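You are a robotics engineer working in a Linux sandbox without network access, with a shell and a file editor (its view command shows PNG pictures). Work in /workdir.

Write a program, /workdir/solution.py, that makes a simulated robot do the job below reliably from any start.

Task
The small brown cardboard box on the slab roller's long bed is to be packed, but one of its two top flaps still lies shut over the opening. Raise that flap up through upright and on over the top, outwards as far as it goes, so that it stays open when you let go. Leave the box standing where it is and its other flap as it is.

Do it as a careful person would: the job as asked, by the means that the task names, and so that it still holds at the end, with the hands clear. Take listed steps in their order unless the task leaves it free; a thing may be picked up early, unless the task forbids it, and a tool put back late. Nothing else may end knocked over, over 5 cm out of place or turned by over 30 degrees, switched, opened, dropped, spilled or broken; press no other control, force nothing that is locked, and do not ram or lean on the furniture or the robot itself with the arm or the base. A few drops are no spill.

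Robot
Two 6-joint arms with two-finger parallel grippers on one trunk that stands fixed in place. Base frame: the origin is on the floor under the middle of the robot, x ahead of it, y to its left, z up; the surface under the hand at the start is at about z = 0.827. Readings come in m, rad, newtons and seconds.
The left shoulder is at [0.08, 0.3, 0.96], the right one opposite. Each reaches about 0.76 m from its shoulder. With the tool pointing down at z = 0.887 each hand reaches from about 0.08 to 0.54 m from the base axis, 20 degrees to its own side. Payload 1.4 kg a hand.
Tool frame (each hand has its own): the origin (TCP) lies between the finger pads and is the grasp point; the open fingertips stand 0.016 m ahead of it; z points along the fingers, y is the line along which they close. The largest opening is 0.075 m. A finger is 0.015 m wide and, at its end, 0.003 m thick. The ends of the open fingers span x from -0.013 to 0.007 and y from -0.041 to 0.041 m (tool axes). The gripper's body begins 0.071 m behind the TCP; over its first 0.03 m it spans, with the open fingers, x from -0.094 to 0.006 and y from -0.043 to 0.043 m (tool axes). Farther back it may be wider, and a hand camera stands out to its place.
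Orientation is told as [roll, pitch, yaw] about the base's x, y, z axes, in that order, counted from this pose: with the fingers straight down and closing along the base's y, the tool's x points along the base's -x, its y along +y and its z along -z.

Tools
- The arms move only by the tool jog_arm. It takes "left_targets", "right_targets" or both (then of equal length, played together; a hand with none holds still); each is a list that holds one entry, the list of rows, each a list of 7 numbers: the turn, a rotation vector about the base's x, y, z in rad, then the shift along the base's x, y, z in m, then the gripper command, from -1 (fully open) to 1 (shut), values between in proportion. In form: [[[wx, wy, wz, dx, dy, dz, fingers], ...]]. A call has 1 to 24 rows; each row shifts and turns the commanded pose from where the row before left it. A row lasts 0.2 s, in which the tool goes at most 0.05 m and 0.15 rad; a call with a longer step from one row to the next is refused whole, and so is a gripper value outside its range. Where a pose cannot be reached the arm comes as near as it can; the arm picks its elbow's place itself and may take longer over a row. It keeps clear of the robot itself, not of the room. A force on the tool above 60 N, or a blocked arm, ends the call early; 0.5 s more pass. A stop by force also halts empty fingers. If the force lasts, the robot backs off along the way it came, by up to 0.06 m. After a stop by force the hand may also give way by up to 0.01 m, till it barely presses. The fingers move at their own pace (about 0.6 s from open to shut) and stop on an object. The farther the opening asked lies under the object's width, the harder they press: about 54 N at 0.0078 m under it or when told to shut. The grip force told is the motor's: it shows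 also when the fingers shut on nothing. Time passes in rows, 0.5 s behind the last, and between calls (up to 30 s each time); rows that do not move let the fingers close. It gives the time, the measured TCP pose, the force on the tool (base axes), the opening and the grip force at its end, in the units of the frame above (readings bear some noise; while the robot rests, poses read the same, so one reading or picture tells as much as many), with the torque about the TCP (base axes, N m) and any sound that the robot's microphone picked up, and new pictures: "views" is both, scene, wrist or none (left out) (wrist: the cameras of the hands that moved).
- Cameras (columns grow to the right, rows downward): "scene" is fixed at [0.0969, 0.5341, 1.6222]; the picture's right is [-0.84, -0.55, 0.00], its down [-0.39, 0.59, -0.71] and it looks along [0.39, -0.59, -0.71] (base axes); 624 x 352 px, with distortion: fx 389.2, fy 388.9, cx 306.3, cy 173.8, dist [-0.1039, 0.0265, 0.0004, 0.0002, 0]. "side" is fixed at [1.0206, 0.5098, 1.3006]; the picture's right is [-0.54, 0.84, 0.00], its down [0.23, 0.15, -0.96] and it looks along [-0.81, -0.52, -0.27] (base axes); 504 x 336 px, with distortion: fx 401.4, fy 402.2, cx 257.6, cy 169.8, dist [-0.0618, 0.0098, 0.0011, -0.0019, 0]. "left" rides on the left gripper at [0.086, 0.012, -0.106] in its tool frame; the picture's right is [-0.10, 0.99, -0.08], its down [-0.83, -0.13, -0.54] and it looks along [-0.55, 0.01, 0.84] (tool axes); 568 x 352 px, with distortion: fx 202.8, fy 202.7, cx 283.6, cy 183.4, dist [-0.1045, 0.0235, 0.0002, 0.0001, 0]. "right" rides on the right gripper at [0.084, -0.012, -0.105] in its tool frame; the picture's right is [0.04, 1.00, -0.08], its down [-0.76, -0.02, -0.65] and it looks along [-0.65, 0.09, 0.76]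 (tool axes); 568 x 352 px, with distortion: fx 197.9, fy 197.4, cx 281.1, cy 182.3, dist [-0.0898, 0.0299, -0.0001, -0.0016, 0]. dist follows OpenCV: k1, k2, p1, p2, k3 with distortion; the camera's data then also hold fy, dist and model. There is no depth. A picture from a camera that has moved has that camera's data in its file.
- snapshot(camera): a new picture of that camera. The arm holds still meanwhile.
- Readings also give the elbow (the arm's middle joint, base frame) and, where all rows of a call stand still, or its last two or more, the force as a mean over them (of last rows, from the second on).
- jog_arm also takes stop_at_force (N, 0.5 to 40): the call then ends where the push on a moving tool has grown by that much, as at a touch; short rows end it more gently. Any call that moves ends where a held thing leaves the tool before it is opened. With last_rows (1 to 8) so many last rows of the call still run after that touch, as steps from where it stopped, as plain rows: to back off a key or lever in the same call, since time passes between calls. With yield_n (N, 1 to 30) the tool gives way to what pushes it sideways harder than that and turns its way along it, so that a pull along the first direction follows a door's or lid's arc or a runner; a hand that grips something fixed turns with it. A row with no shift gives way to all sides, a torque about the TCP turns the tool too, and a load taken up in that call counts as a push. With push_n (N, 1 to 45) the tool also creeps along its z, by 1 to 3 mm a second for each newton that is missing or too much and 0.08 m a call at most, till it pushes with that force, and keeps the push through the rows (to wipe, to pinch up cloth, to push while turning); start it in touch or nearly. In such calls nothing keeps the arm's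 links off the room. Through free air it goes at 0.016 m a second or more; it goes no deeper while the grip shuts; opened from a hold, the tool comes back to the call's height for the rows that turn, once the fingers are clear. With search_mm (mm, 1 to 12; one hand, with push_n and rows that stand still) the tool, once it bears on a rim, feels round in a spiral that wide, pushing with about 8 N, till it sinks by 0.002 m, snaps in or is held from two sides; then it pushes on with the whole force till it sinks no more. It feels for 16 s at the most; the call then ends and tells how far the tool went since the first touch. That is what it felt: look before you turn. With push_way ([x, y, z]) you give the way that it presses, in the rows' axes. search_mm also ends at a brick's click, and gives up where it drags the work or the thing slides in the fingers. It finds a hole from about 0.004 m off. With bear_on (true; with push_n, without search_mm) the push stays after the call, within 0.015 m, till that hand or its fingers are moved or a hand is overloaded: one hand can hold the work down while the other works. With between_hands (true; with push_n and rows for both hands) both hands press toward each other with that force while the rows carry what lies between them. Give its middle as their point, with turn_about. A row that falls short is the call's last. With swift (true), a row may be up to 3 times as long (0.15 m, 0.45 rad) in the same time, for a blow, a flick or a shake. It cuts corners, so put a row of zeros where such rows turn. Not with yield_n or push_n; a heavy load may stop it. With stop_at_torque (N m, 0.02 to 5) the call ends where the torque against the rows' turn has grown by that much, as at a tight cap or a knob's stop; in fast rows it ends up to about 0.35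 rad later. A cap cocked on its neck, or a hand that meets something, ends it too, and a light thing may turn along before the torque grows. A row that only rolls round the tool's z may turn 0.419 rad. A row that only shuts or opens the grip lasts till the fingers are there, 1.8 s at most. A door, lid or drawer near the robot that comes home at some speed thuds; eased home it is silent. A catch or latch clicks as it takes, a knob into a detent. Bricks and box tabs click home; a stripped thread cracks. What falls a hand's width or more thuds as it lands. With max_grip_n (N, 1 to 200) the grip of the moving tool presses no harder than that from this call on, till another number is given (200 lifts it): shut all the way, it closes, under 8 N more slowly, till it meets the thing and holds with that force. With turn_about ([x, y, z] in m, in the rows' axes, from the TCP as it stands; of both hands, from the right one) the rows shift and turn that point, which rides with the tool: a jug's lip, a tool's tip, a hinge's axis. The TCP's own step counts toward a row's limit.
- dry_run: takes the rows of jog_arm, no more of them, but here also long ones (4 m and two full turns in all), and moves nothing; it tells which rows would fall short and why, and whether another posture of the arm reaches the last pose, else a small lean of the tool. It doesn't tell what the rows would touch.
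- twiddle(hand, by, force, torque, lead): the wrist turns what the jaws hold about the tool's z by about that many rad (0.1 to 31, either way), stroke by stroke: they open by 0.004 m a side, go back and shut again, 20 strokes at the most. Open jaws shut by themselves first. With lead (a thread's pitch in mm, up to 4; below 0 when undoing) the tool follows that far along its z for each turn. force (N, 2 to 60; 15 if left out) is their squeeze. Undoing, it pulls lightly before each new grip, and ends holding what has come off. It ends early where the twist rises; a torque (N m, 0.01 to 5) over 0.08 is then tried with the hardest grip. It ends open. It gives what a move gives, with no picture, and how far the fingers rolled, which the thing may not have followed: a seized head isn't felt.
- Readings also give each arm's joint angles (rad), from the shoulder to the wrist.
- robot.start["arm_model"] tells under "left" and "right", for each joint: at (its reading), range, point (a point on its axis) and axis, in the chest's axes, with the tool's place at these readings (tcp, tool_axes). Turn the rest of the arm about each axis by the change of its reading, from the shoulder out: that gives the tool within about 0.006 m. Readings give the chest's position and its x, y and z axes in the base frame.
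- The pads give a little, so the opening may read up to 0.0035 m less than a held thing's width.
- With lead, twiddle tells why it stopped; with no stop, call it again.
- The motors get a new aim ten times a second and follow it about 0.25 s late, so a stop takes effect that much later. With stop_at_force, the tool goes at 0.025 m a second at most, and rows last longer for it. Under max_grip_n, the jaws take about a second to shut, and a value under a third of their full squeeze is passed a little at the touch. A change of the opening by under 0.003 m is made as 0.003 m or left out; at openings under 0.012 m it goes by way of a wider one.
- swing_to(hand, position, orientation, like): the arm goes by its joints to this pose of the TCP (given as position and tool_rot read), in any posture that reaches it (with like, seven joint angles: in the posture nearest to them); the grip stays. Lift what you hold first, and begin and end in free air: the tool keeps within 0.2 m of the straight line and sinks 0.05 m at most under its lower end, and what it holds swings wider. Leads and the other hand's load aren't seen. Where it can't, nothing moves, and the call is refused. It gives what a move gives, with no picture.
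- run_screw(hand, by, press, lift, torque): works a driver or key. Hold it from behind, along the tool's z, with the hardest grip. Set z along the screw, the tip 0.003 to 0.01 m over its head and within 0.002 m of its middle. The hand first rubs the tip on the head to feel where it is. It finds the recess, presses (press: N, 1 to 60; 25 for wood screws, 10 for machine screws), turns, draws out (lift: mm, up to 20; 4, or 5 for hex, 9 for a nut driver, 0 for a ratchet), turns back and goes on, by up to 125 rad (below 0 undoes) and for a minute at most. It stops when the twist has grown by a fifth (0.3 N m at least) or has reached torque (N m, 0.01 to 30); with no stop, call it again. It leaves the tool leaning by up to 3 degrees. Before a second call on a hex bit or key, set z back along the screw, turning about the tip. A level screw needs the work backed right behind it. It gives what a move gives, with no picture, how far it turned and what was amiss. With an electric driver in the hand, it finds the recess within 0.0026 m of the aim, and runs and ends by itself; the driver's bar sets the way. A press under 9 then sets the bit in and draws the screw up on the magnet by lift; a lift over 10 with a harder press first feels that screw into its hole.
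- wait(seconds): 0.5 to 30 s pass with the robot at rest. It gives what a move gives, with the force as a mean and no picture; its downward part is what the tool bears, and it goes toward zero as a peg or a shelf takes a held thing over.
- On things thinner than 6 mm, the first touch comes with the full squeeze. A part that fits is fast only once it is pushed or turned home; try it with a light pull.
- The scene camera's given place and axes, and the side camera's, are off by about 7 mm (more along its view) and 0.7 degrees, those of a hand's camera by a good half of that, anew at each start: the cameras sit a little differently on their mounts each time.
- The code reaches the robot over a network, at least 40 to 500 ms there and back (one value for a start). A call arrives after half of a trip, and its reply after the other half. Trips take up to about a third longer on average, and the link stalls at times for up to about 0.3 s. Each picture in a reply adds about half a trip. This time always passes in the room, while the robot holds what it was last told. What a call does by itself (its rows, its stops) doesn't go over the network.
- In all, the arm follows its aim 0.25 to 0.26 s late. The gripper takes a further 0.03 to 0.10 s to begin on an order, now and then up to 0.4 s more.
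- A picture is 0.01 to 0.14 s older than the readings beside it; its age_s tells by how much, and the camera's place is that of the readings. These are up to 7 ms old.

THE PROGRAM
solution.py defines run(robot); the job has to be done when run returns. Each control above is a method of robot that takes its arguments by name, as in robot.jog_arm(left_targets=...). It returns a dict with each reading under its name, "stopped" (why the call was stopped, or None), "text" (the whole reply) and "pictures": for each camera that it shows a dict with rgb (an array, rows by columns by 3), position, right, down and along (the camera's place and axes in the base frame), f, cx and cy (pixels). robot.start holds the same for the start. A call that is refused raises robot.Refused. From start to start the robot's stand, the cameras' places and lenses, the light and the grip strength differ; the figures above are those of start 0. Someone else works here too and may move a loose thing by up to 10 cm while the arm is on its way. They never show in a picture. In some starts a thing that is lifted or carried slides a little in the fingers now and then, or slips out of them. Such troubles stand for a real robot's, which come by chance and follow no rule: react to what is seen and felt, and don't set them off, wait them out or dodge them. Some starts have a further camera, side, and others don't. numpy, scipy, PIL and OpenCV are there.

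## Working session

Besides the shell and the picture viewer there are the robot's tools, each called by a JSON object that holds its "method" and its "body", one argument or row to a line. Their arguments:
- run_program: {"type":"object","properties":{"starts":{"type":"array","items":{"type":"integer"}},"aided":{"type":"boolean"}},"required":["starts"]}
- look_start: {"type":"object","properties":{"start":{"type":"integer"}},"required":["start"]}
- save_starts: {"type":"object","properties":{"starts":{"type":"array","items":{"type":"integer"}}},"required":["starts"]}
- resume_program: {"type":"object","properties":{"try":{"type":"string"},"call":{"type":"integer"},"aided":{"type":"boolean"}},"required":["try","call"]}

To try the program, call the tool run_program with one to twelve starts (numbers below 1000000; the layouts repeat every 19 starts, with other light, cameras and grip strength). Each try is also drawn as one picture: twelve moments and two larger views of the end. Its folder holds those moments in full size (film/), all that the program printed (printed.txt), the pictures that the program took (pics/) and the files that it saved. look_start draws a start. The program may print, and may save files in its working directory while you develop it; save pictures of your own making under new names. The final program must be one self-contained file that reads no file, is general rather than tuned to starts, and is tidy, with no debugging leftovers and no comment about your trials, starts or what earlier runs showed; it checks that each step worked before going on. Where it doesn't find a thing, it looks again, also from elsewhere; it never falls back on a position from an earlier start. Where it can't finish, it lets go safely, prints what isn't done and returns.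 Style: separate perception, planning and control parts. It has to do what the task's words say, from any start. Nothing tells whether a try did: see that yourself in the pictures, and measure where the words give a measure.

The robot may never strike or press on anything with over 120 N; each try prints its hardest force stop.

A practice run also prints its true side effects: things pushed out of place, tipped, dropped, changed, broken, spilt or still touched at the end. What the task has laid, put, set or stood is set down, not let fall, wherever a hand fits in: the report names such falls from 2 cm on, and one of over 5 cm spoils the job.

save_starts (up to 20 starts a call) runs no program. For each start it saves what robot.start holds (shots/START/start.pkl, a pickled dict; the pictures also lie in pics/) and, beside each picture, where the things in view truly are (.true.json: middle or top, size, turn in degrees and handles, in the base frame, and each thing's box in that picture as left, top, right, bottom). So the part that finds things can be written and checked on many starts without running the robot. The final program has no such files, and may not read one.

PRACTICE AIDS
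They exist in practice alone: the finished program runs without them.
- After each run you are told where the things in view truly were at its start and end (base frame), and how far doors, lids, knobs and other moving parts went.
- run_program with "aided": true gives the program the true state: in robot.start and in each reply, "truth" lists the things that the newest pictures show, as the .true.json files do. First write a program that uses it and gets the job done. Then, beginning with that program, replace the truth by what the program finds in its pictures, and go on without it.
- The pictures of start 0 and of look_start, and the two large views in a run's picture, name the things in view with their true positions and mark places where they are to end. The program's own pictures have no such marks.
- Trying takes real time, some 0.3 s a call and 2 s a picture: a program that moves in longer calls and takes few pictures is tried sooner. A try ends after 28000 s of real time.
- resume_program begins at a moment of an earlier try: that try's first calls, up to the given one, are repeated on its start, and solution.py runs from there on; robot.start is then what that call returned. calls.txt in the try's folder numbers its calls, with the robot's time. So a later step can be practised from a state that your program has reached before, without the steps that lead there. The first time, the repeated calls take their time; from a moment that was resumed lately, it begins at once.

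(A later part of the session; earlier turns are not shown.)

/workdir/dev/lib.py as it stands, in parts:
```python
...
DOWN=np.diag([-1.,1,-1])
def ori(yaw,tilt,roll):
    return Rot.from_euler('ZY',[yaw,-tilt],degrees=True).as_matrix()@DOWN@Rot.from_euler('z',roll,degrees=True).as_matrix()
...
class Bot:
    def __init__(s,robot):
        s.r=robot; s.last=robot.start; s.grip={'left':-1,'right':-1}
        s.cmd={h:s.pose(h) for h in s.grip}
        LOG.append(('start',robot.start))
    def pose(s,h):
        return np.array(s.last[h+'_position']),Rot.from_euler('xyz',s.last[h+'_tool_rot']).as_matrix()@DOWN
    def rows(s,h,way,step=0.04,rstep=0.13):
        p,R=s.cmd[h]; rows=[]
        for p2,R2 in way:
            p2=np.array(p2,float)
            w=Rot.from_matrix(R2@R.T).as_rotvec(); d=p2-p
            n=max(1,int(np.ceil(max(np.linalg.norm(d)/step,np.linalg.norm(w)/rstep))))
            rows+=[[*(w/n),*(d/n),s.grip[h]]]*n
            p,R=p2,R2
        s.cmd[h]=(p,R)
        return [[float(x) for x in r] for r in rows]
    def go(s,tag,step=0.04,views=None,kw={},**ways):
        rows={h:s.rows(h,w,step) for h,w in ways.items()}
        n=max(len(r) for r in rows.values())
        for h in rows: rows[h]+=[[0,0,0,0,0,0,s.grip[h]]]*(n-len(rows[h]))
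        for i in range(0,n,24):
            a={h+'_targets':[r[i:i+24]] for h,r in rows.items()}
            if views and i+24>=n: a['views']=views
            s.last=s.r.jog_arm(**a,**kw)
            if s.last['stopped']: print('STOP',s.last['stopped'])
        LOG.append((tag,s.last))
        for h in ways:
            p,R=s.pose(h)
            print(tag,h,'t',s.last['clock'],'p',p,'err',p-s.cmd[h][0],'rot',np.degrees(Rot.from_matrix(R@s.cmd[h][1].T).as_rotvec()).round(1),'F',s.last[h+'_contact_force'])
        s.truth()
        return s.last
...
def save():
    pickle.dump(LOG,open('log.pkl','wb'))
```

View /workdir/runs/002_start2/film.png

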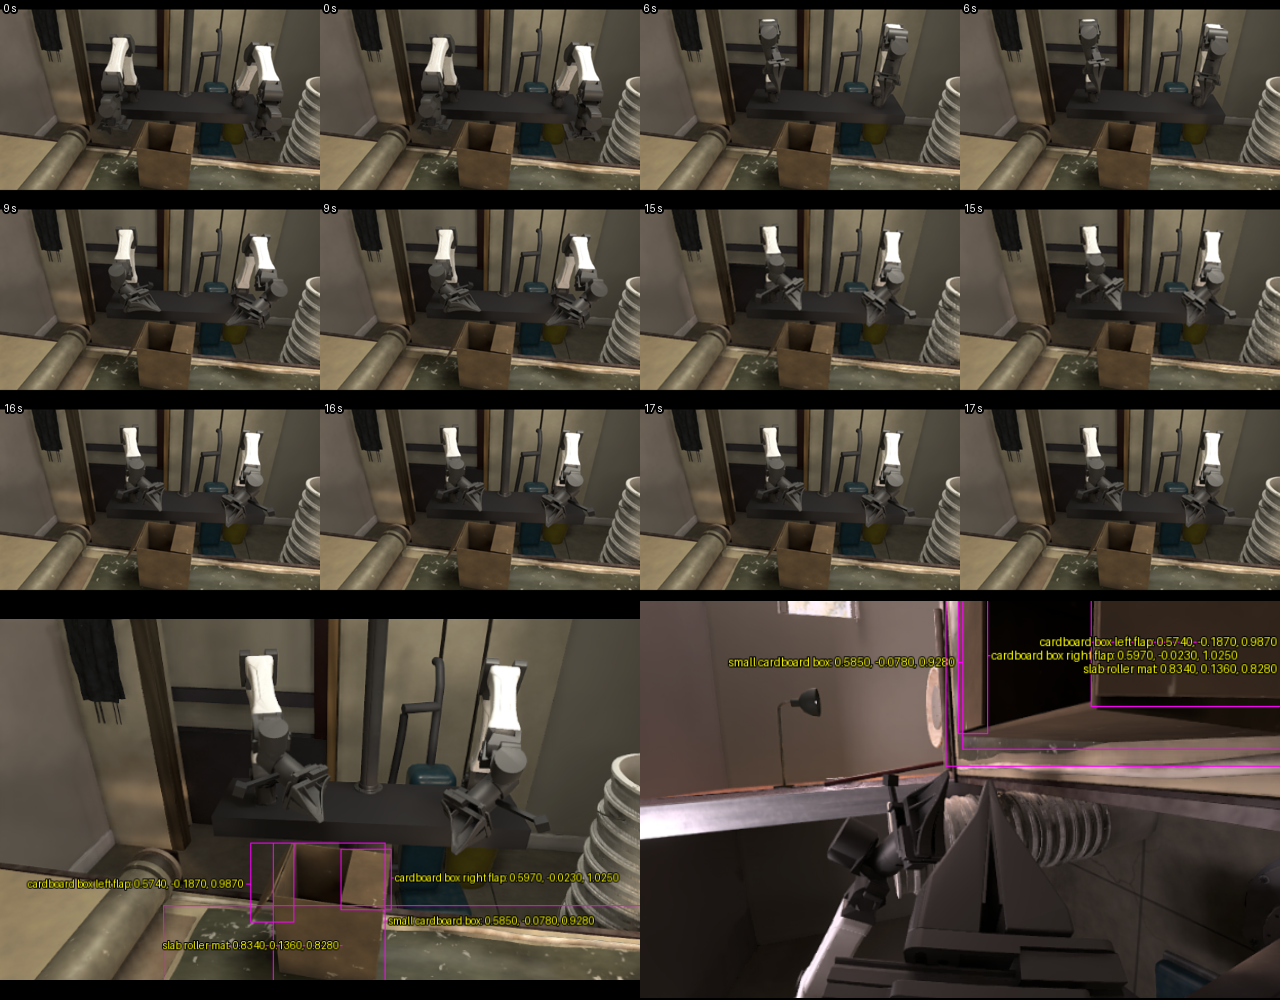

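```bash
cd /workdir; cat > dev/tile.py <<'E'
import cv2,numpy as np,sys
# tile.py out cols scale files...
out,cols,sc=sys.argv[1],int(sys.argv[2]),float(sys.argv[3]);ims=[]
for f in sys.argv[4:]:
    im=cv2.imread(f); im=(255*(im/255.)**0.65).astype(np.uint8)
    im=cv2.resize(im,None,fx=sc,fy=sc,interpolation=cv2.INTER_CUBIC if sc>1 else cv2.INTER_AREA); cv2.putText(im,'/'.join(f.split('/')[-3::2]),(5,15),0,0.5,(0,255,255),1); ims.append(im)
H=max(i.shape[0] for i in ims);W=max(i.shape[1] for i in ims)
ims=[cv2.copyMakeBorder(i,0,H-i.shape[0],0,W-i.shape[1],0) for i in ims]
while len(ims)%cols: ims.append(ims[0]*0)
cv2.imwrite(out,np.vstack([np.hstack(ims[i:i+cols]) for i in range(0,len(ims),cols)]))
E
P=runs/002_start2/pics; python dev/tile.py m.png 2 1.5 $P/004_left.png $P/004_right.png $P/006_left.png $P/006_right.png $P/005_side.png $P/006_scene.png
```

```text
(no output)
```

View /workdir/m.png

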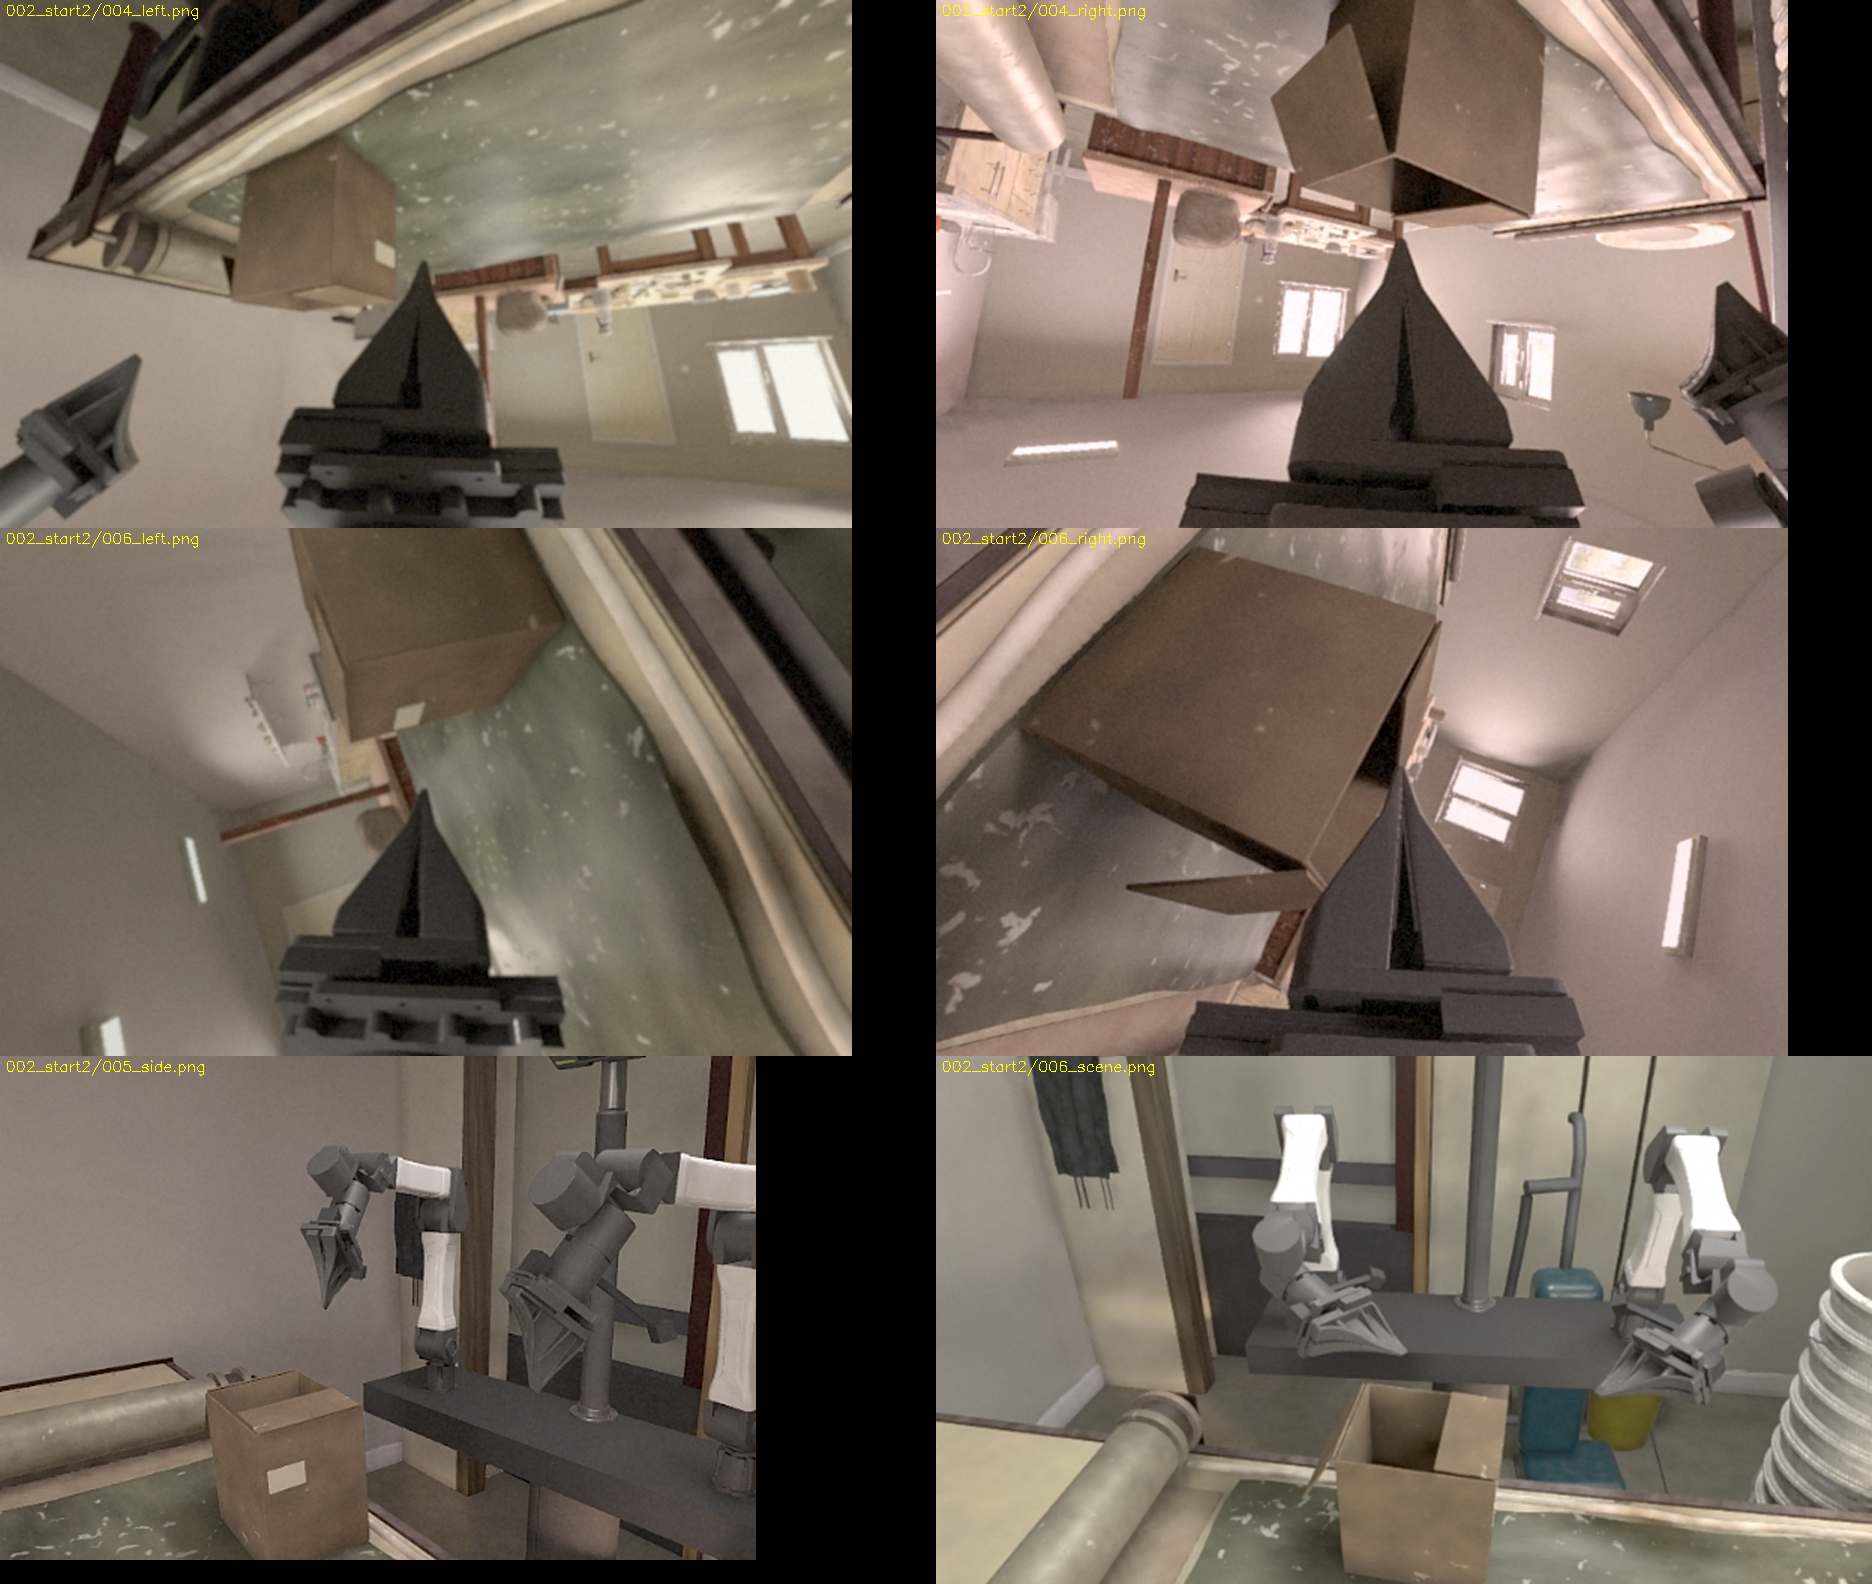

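```bash
cd /workdir; python - <<'E'
s=open('dev/lib.py').read()
s=s.replace("p,R=s.cmd[h]; rows=[]","p,R=s.pose(h) if s.resync else s.cmd[h]; rows=[]").replace("s.r=robot;","s.r=robot; s.resync=False;")
s=s.replace("            if s.last['stopped']","            for k in s.last:\n                if 'reach' in k: print(k,s.last[k])\n            if s.last['stopped']")
open('dev/lib.py','w').write(s)
E
cat > dev/e1.py <<'E'
def run(robot):
    b=Bot(robot)
    up={h:[(b.cmd[h][0]+[-0.02,0,0.09],b.cmd[h][1]),((0.36,b.cmd[h][0][1],1.15),ori(0,40,0))] for h in b.cmd}
    r=b.go('up',**up)
    b.grip={'left':1,'right':1}
    r=b.go('look',views='both',left=[((0.44,0.16,1.27),ori(-30,55,0))],right=[((0.44,-0.18,1.27),ori(30,55,0))])
    r=b.go('look',views='wrist',left=[((0.44,0.16,1.25),ori(-30,55,90))],right=[((0.44,-0.18,1.25),ori(30,55,-90))])
    r=b.go('prof',views='wrist',left=[((0.42,0.08,1.25),ori(-60,90,0))],right=[((0.48,-0.08,1.25),ori(20,90,0))])
    b.grip={'left':1,'right':-1}
    r=b.go('prof',views='wrist',left=[((0.42,0.08,1.25),ori(-60,90,0))],right=[((0.48,-0.08,1.25),ori(20,90,-90))])
    save()
E
cat dev/lib.py dev/e1.py > solution.py
```

```text
(no output)
```

{"method": "run_program", "body": {
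  "starts": [2],
  "aided": true
}}

```text
start 2: the program ran to its end; ended at 16 s after 5 calls; force stops 0; side effects: none; picture: runs/003_start2/film.png
truly, at the start (base frame, m): cardboard box right flap middle [0.597, -0.023, 1.025], turned to -88.0 degrees (shut -88.0, open 165.0); cardboard box left flap middle [0.574, -0.187, 0.987], turned to 150.5 degrees (shut -88.0, open 165.0); small cardboard box middle [0.585, -0.078, 0.928], turned 83.0 degrees; hardboard shim middle [0.785, -0.437, 0.825], turned 85.0 degrees; slab roller crank middle [0.767, -0.503, 0.885], turned to -0.0 degrees (shut 0.0, open 1260.0); slab roller carriage middle [0.758, -0.523, 0.791], slid to -0.0 (shut 0.0, open 1.1)
truly, at the end (base frame, m): cardboard box right flap middle [0.597, -0.023, 1.025], turned to -88.0 degrees (shut -88.0, open 165.0); cardboard box left flap middle [0.574, -0.187, 0.987], turned to 150.5 degrees (shut -88.0, open 165.0); small cardboard box middle [0.585, -0.078, 0.928], turned 83.0 degrees
truly, parts that move: cardboard box right flap turns from -88 (shut) to 165 (open) degrees: -88 at the start, -88 to -88 on the way, -88 at the end; cardboard box left flap turns from -88 (shut) to 165 (open) degrees: 150.5 at the start, 150.5 to 150.5 on the way, 150.5 at the end; slab roller crank turns from 0 (shut) to 1260 (open) degrees: -0 at the start, -0 to -0 on the way, -0 at the end; slab roller carriage slides from 0 (shut) to 1100 (open) mm: -0 at the start, -0 to -0 on the way, -0 at the end
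up left t 2.5 p [0.3593 0.3004 1.1462] err [-0.0007  0.0003 -0.0038] rot [ 0.1  0.9 -0.1] F [0.4, -1.5, -1.6]
up right t 2.5 p [ 0.3598 -0.2999  1.1455] err [-0.0002 -0.0002 -0.0045] rot [-0.2  1.   0.3] F [-0.4, -1.6, -2.5]
     TRUE [('right flap', -88.0, [0.597, -0.023, 1.025], None, None), (' left flap', 150.5, [0.574, -0.187, 0.987], None, None), ('dboard box', None, [0.585, -0.078, 0.928], 83.0, 3)]
right hand out of reach, approached as far as the arm can row 5 (row 5: joint 4 at its end (1 is at the shoulder); short by 0.021 m and 0.07 rad)
look left t 4.2 p [0.4273 0.1857 1.251 ] err [-0.0127  0.0257 -0.019 ] rot [0.4 2.1 5.7] F [-4.2, 0.2, -7.2]
look right t 4.2 p [ 0.4258 -0.1945  1.2576] err [-0.0142 -0.0145 -0.0124] rot [-0.4  1.5 -3.9] F [-0.7, -0.2, 0.2]
     TRUE [('right flap', -88.0, [0.597, -0.023, 1.025], None, None), (' left flap', 150.5, [0.574, -0.187, 0.987], None, None), ('dboard box', None, [0.585, -0.078, 0.928], 83.0, 3)]
look left t 8.0 p [0.4265 0.1836 1.2285] err [-0.0135  0.0236 -0.0215] rot [-2.9 -2.1  4.1] F [1.9, -1.6, 3.3]
look right t 8.0 p [ 0.4298 -0.1929  1.2346] err [-0.0102 -0.0129 -0.0154] rot [ 2.1 -1.1 -2.7] F [1.9, 1.5, 4.2]
     TRUE [('right flap', -88.0, [0.597, -0.023, 1.025], None, None), (' left flap', 150.5, [0.574, -0.187, 0.987], None, None), ('dboard box', None, [0.585, -0.078, 0.928], 83.0, 3)]
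prof left t 11.7 p [0.409  0.1035 1.2286] err [-0.011   0.0235 -0.0214] rot [0.7 4.6 3.9] F [2.7, -1.1, 2.7]
prof right t 11.7 p [ 0.47   -0.0959  1.2385] err [-0.01   -0.0159 -0.0115] rot [ 1.3  2.2 -2.4] F [-0.9, -2.1, 0.2]
     TRUE [('right flap', -88.0, [0.597, -0.023, 1.025], None, None), (' left flap', 150.5, [0.574, -0.187, 0.987], None, None), ('dboard box', None, [0.585, -0.078, 0.928], 83.0, 3)]
prof left t 15.3 p [0.409  0.1035 1.2286] err [-0.011   0.0235 -0.0214] rot [0.7 4.6 4. ] F [2.5, -1.3, 2.8]
prof right t 15.3 p [ 0.4713 -0.0956  1.2373] err [-0.0087 -0.0156 -0.0127] rot [ 3.2 -1.5 -1.6] F [1.9, 0.8, 1.7]
     TRUE [('right flap', -88.0, [0.597, -0.023, 1.025], None, None), (' left flap', 150.5, [0.574, -0.187, 0.987], None, None), ('dboard box', None, [0.585, -0.078, 0.928], 83.0, 3)]
```

```bash
cd /workdir; P=runs/003_start2/pics; ls $P; python dev/tile.py m.png 2 1.3 $P/002_left.png $P/002_right.png $P/003_left.png $P/003_right.png $P/004_left.png $P/005_left.png
```

```text
000_left.json
000_left.png
000_right.json
000_right.png
000_scene.json
000_scene.png
000_side.json
000_side.png
002_left.json
002_left.png
002_right.json
002_right.png
002_scene.json
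002_scene.png
003_left.json
003_left.png
003_right.json
003_right.png
004_left.json
004_left.png
004_right.json
004_right.png
006_left.json
006_left.png
006_right.json
006_right.png[ WARN:0@0.062] global loadsave.cpp:275 findDecoder imread_('runs/003_start2/pics/005_left.png'): can't open/read file: check file path/integrity
Traceback (most recent call last):
  File "/workdir/dev/tile.py", line 5, in <module>
    im=cv2.imread(f); im=(255*(im/255.)**0.65).astype(np.uint8)
                               ~~^~~~~
TypeError: unsupported operand type(s) for /: 'NoneType' and 'float'
```

View /workdir/m.png

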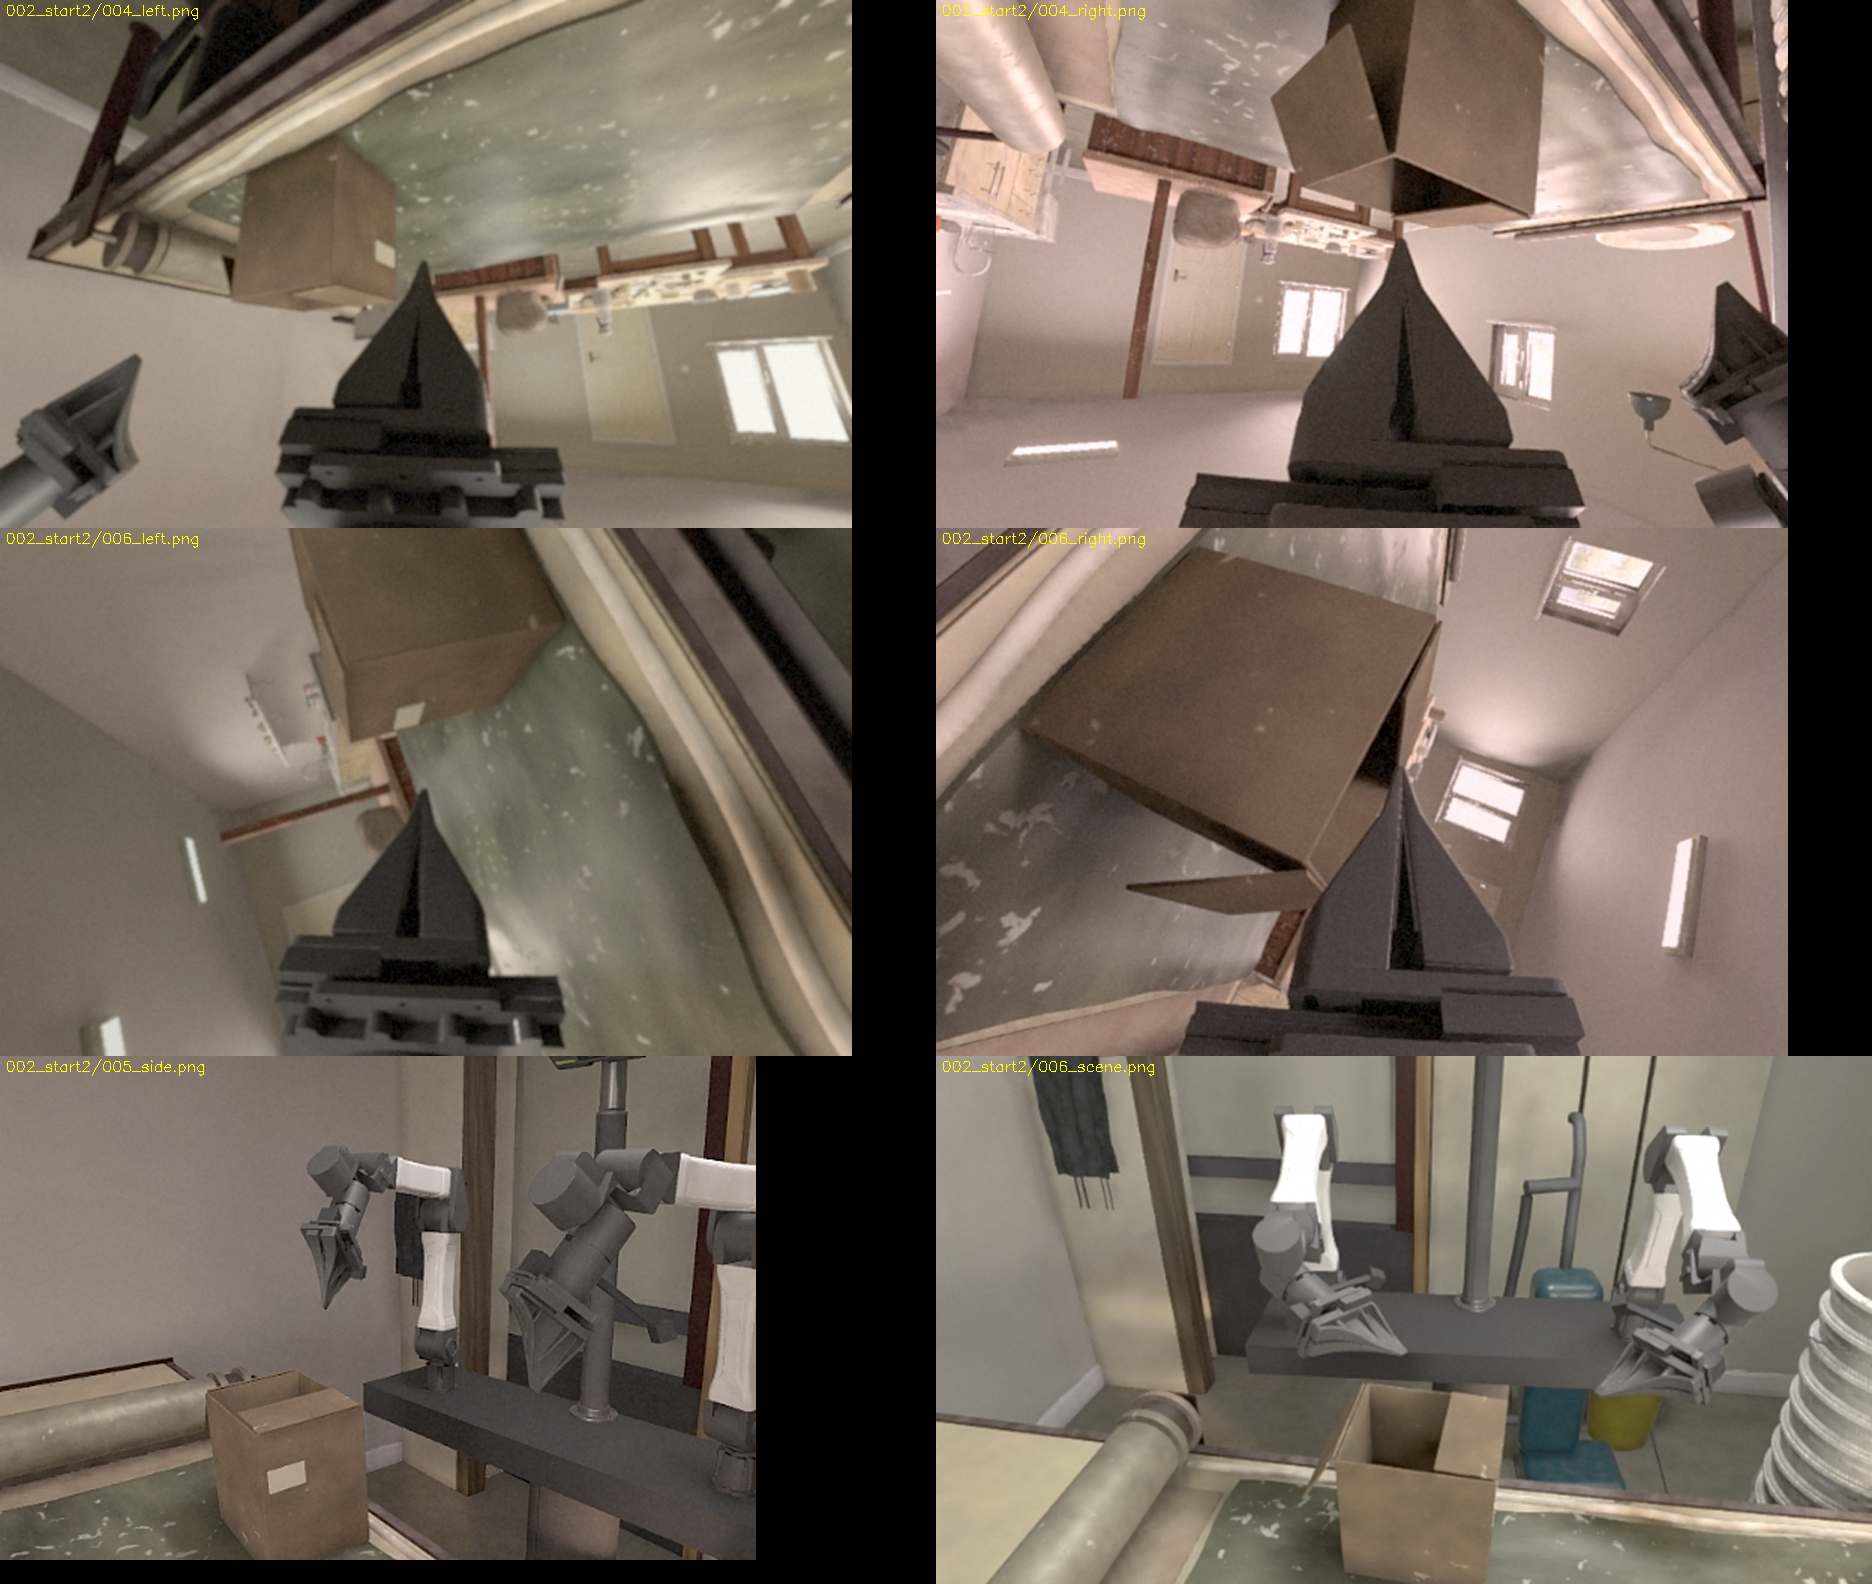

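```bash
cd /workdir; P=runs/003_start2/pics; python dev/tile.py m.png 2 1.1 $P/002_left.png $P/002_right.png $P/003_left.png $P/003_right.png $P/004_left.png $P/006_left.png
```

```text
(no output)
```

View /workdir/m.png

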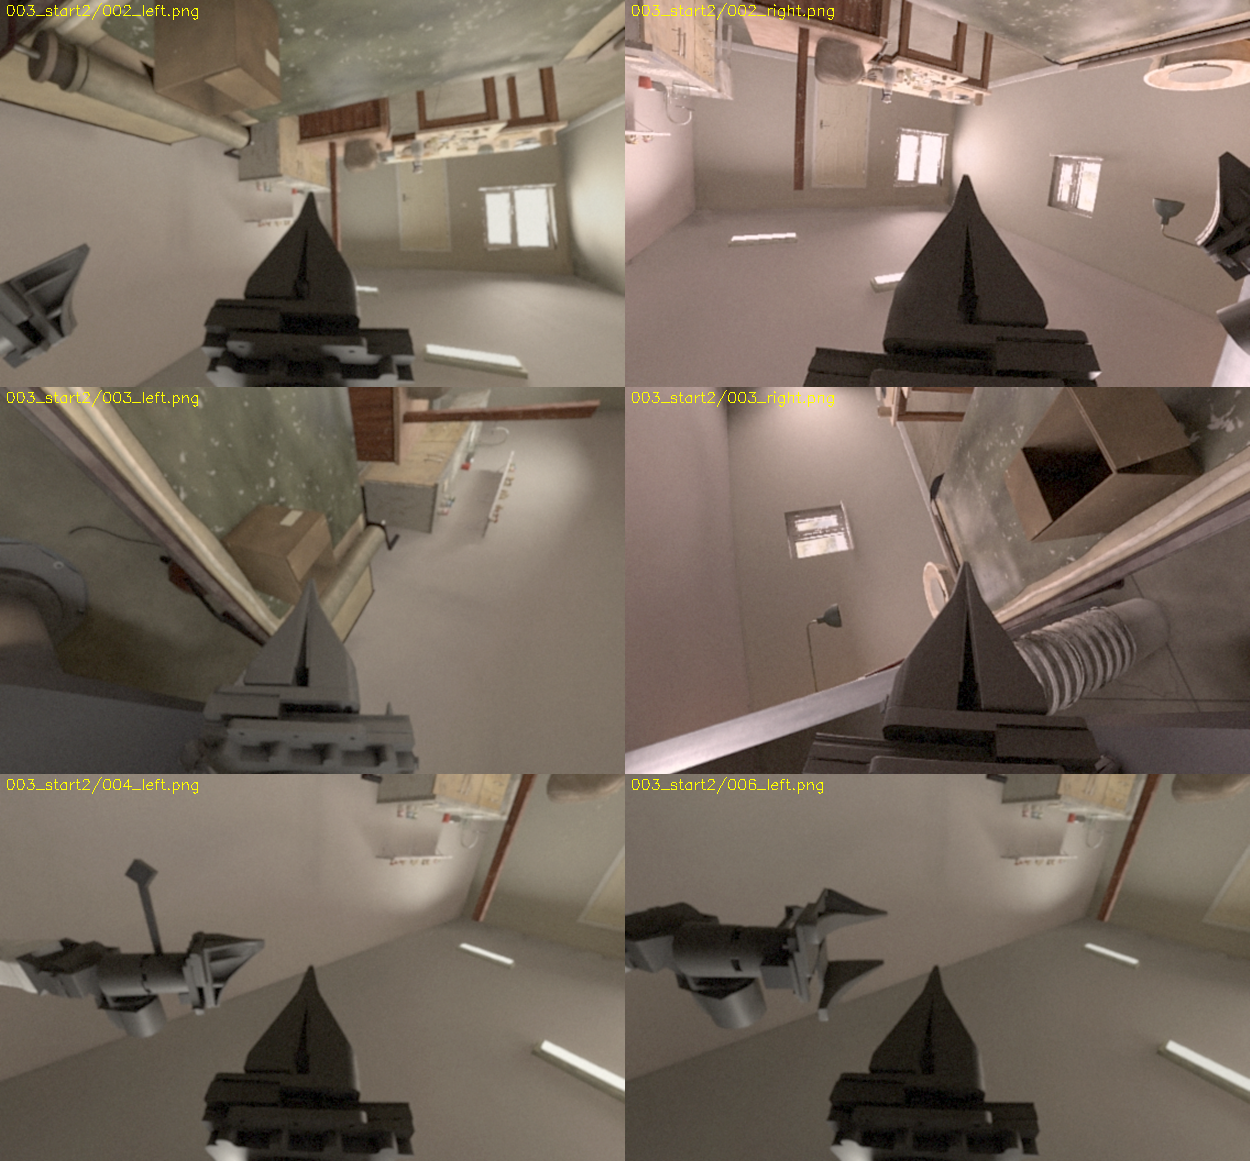

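```bash
cd /workdir; cat > dev/prof.py <<'E'
import pickle,numpy as np,cv2
from lib import *
L=pickle.load(open('runs/003_start2/log.pkl','rb'))
def proj(c,P):
    R=np.array([c['right'],c['down'],c['along']]);X=(P-c['position'])@R.T
    x,y=X[...,0]/X[...,2],X[...,1]/X[...,2];r2=x*x+y*y;k1,k2,p1,p2,k3=c['dist'];g=1+k1*r2+k2*r2*r2
    return np.stack([c['f']*(x*g+2*p1*x*y+p2*(r2+2*x*x))+c['cx'],c['fy']*(y*g+p1*(r2+2*y*y)+2*p2*x*y)+c['cy']],-1)
def rect(r,cam,h,plane,off):
    p=np.array(r[h+'_position']);R=Rot.from_euler('xyz',r[h+'_tool_rot']).as_matrix()@DOWN
    z,a=np.meshgrid(np.arange(-0.22,0.06,0.0005),np.arange(-0.14,0.14,0.0005))
    T=np.stack([a,0*a+off,z],-1) if plane=='x' else np.stack([0*a+off,a,z],-1)
    uv=proj(r['pictures'][cam],T@R.T+p).astype(np.float32)
    im=cv2.remap(r['pictures'][cam]['rgb'][:,:,::-1].copy(),uv[...,0],uv[...,1],cv2.INTER_CUBIC);im=(255*(im/255.)**0.55).astype(np.uint8)
    for i in range(0,560,40):
        im[i,::4]=(0,255,255) if i!=280 else (0,0,255); im[::4,i]=(0,255,255) if i!=440 else (0,0,255)
    return im
cv2.imwrite('m.png',np.hstack([rect(L[4][1],'left','right','x',0),rect(L[4][1],'left','left','y',0.004)]))
E
python dev/prof.py
```

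```text
(no output)
```

View /workdir/m.png

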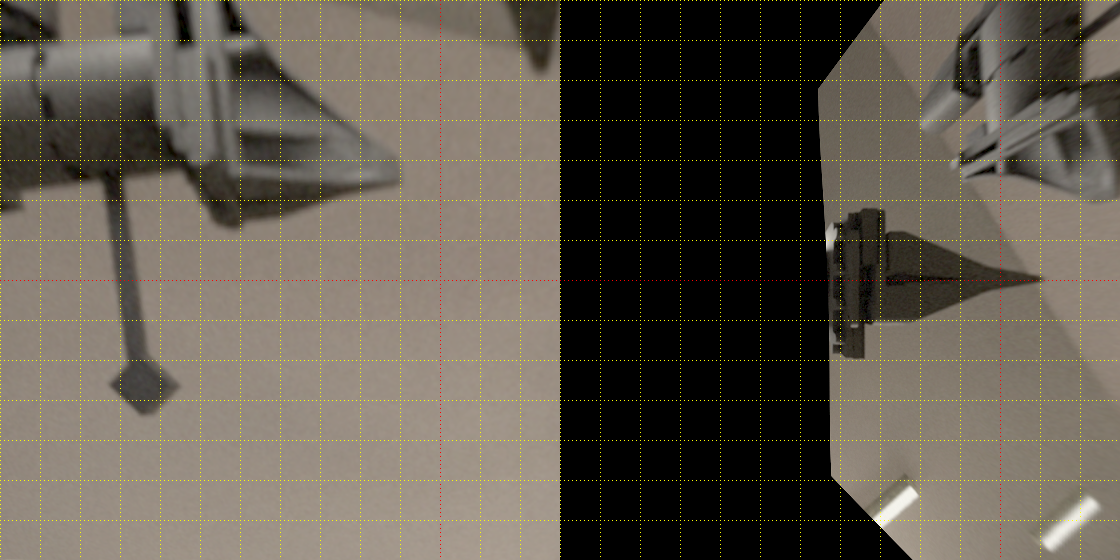

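```bash
cd /workdir; cat > dev/geo.py <<'E'
import numpy as np,pickle,itertools
from kin import *
def hand_points(open_=0.0):
    P=[]
    # z, xmin, halfwidth
    prof=np.array([[0.016,-0.010,0.003],[-0.004,-0.02,0.006],[-0.024,-0.033,0.014],[-0.044,-0.05,0.022],[-0.06,-0.075,0.024],[-0.064,-0.094,0.024]])
    for z in np.arange(0.016,-0.065,-0.005):
        x0,hw=[np.interp(-z,-prof[:,0],prof[:,i]) for i in(1,2)]
        for x in np.linspace(x0,0.007,max(3,int((0.007-x0)/0.008))):
            for sg in(-1,1): P.append((x,sg*(hw+open_),z));
        for x in (x0,0.007):
            for sg in(-1,1): P.append((x,sg*open_,z));P.append((x,sg*(open_+hw/2),z))
    for z in(-0.066,-0.08,-0.1):
        for x in np.linspace(-0.094,0.006,9):
            for y in(-0.043,0.043):P.append((x,y,z))
        for y in np.linspace(-0.043,0.043,9):
            for x in(-0.094,0.006):P.append((x,y,z))
    for z in np.arange(-0.11,-0.22,-0.015):
        for a in np.arange(0,6.28,0.6):P.append((-0.044+0.032*np.cos(a),0.032*np.sin(a),z))
    for x in np.arange(-0.01,0.09,0.01):P.append((x,0,-0.115))
    for d in itertools.product((-1,0,1),repeat=3):
        if any(d):P.append(np.array([0.093,0,-0.115])+np.array(d)/np.linalg.norm(d)*[0.022,0.035,0.022])
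    return np.array(P)
def clear(X,s=1.0,flap=True):
    L,W,H,F=0.185*s,0.147*s,0.2*s,0.071*s
    u,v,w=X[...,0],X[...,1],X[...,2]
    du=np.maximum(abs(u)-W/2,0);dv=np.maximum(abs(v+L/2)-L/2,0);dw=np.maximum(w,0)
    d=[np.sqrt((abs(u)-W/2)**2+dv**2+dw**2),np.sqrt((abs(v+L/2)-L/2)**2+du**2+dw**2)]
    if flap:d.append(np.sqrt(du**2+np.maximum(abs(v+F/2)-F/2,0)**2+(w-0.002)**2))
    a=np.array([-0.49,-0.87]);t=np.clip((v+L)*a[0]+w*a[1],0,0.088*s)
    d.append(np.sqrt(du**2+(v+L-t*a[0])**2+(w-t*a[1])**2))
    return np.min(d,0).min(-1)-0.0015
if __name__=='__main__':
    for op in (0,):
      P=hand_points(op);s=0.95;F=0.071*s
      for tilt in (45,55,65,75):
        for yaw in (30,45,60,75):
            out=[]
            for roll in (-90,-45,0,45,90,120,150):
                R=ori(yaw,tilt,roll);tip=np.array([0,0,0.016])
                X=(P-tip)@R.T
                G=np.array([(u,-F+0.015,w) for u in np.arange(-0.05,0.051,0.01) for w in np.arange(-0.07,-0.014,0.005)])
                c=clear(X[None]+G[:,None],s);i=c.argmax()
                out.append('%4d:%3.0f(%3.0f,%3.0f)'%(roll,c[i]*1e3,G[i,0]*1e3,G[i,2]*1e3))
            print(tilt,yaw,' '.join(out))
E
python dev/geo.py
```

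```text
45 30  -90: -0( 30,-45)  -45: -1(-40,-55)    0: -0(-40,-25)   45: -1(-10,-55)   90: -0( 20,-45)  120: -1(  0,-35)  150: -1(-30,-45)
45 45  -90: -0( 20,-45)  -45: -1(-50,-30)    0: -1(-50,-20)   45: -1(  0,-70)   90: -0(-40,-25)  120: -1(-50,-15)  150: -1(  0,-70)
45 60  -90: -0(-20,-25)  -45: -1(-40,-55)    0: -0(-30,-25)   45: -0(-30,-55)   90: -0(-30,-25)  120: -1(-40,-20)  150: -1(-40,-35)
45 75  -90: -0(-40,-20)  -45: -1(-20,-70)    0: -0(-40,-25)   45:  0(-30,-60)   90:  3(-30,-45)  120: -1(-50,-30)  150: -1(-30,-55)
55 30  -90: -1( 30,-40)  -45: -1(-50,-70)    0: -0(-20,-30)   45:  0( 10,-70)   90: -1( 20,-35)  120: -1(-10,-15)  150: -1(-10,-15)
55 45  -90: -0( 50,-65)  -45: -1(-40,-25)    0: -0(  0,-35)   45:  4( 10,-60)   90: -1(-30,-20)  120: -1(-50,-20)  150: -1(  0,-65)
55 60  -90: -0( 40,-25)  -45: -1(  0,-60)    0:  0(-10,-35)   45:  6(-10,-60)   90: -1(-20,-65)  120: -1(-30,-70)  150: -1(-20,-15)
55 75  -90:  1( 30,-60)  -45: -0( 20,-60)    0: -0(-30,-30)   45:  2(-30,-55)   90:  0( 10,-25)  120: -1( 40,-35)  150: -1(-50,-70)
65 30  -90: -1(-20,-30)  -45: -1( 50,-60)    0: -1( 10,-65)   45:  1( 30,-60)   90: -1(-50,-25)  120: -1(-30,-45)  150: -1( 30,-40)
65 45  -90: -1( 50,-65)  -45: -1( 50,-60)    0: -0( 40,-65)   45:  6( 20,-40)   90: -1(-30,-40)  120: -1(-40,-30)  150: -1(  0,-20)
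65 60  -90: -1( 20,-45)  -45: -1(  0,-35)    0: -0( 30,-70)   45:  3(-10,-35)   90: -1( 40,-25)  120: -1(-30,-70)  150: -1(-40,-70)
65 75  -90:  0( 50,-25)  -45: -1(  0,-35)    0: -1(-30,-15)   45: -1(-40,-30)   90: -1( 20,-50)  120: -1(-50,-70)  150: -1(  0,-25)
75 30  -90: -1( 20,-30)  -45: -1( 40,-25)    0: -0( 20,-60)   45: -0( 20,-40)   90: -1(-50,-20)  120: -1(-40,-20)  150: -1( 40,-70)
75 45  -90: -1( 50,-60)  -45: -1(-30,-30)    0: -1(-30,-25)   45:  3( 20,-25)   90: -1(-50,-70)  120: -1(-50,-70)  150: -1(-50,-70)
75 60  -90: -1( 50,-20)  -45:  0( 50,-40)    0: -1(-10,-70)   45: -1(-40,-55)   90: -1( 40,-40)  120: -1( 40,-35)  150: -1(-10,-15)
75 75  -90:  0( 10,-15)  -45: -0(  0,-35)    0: -0( 10,-30)   45: -1(-40,-20)   90: -1(-40,-15)  120: -1( 30,-15)  150: -1(-40,-20)
```

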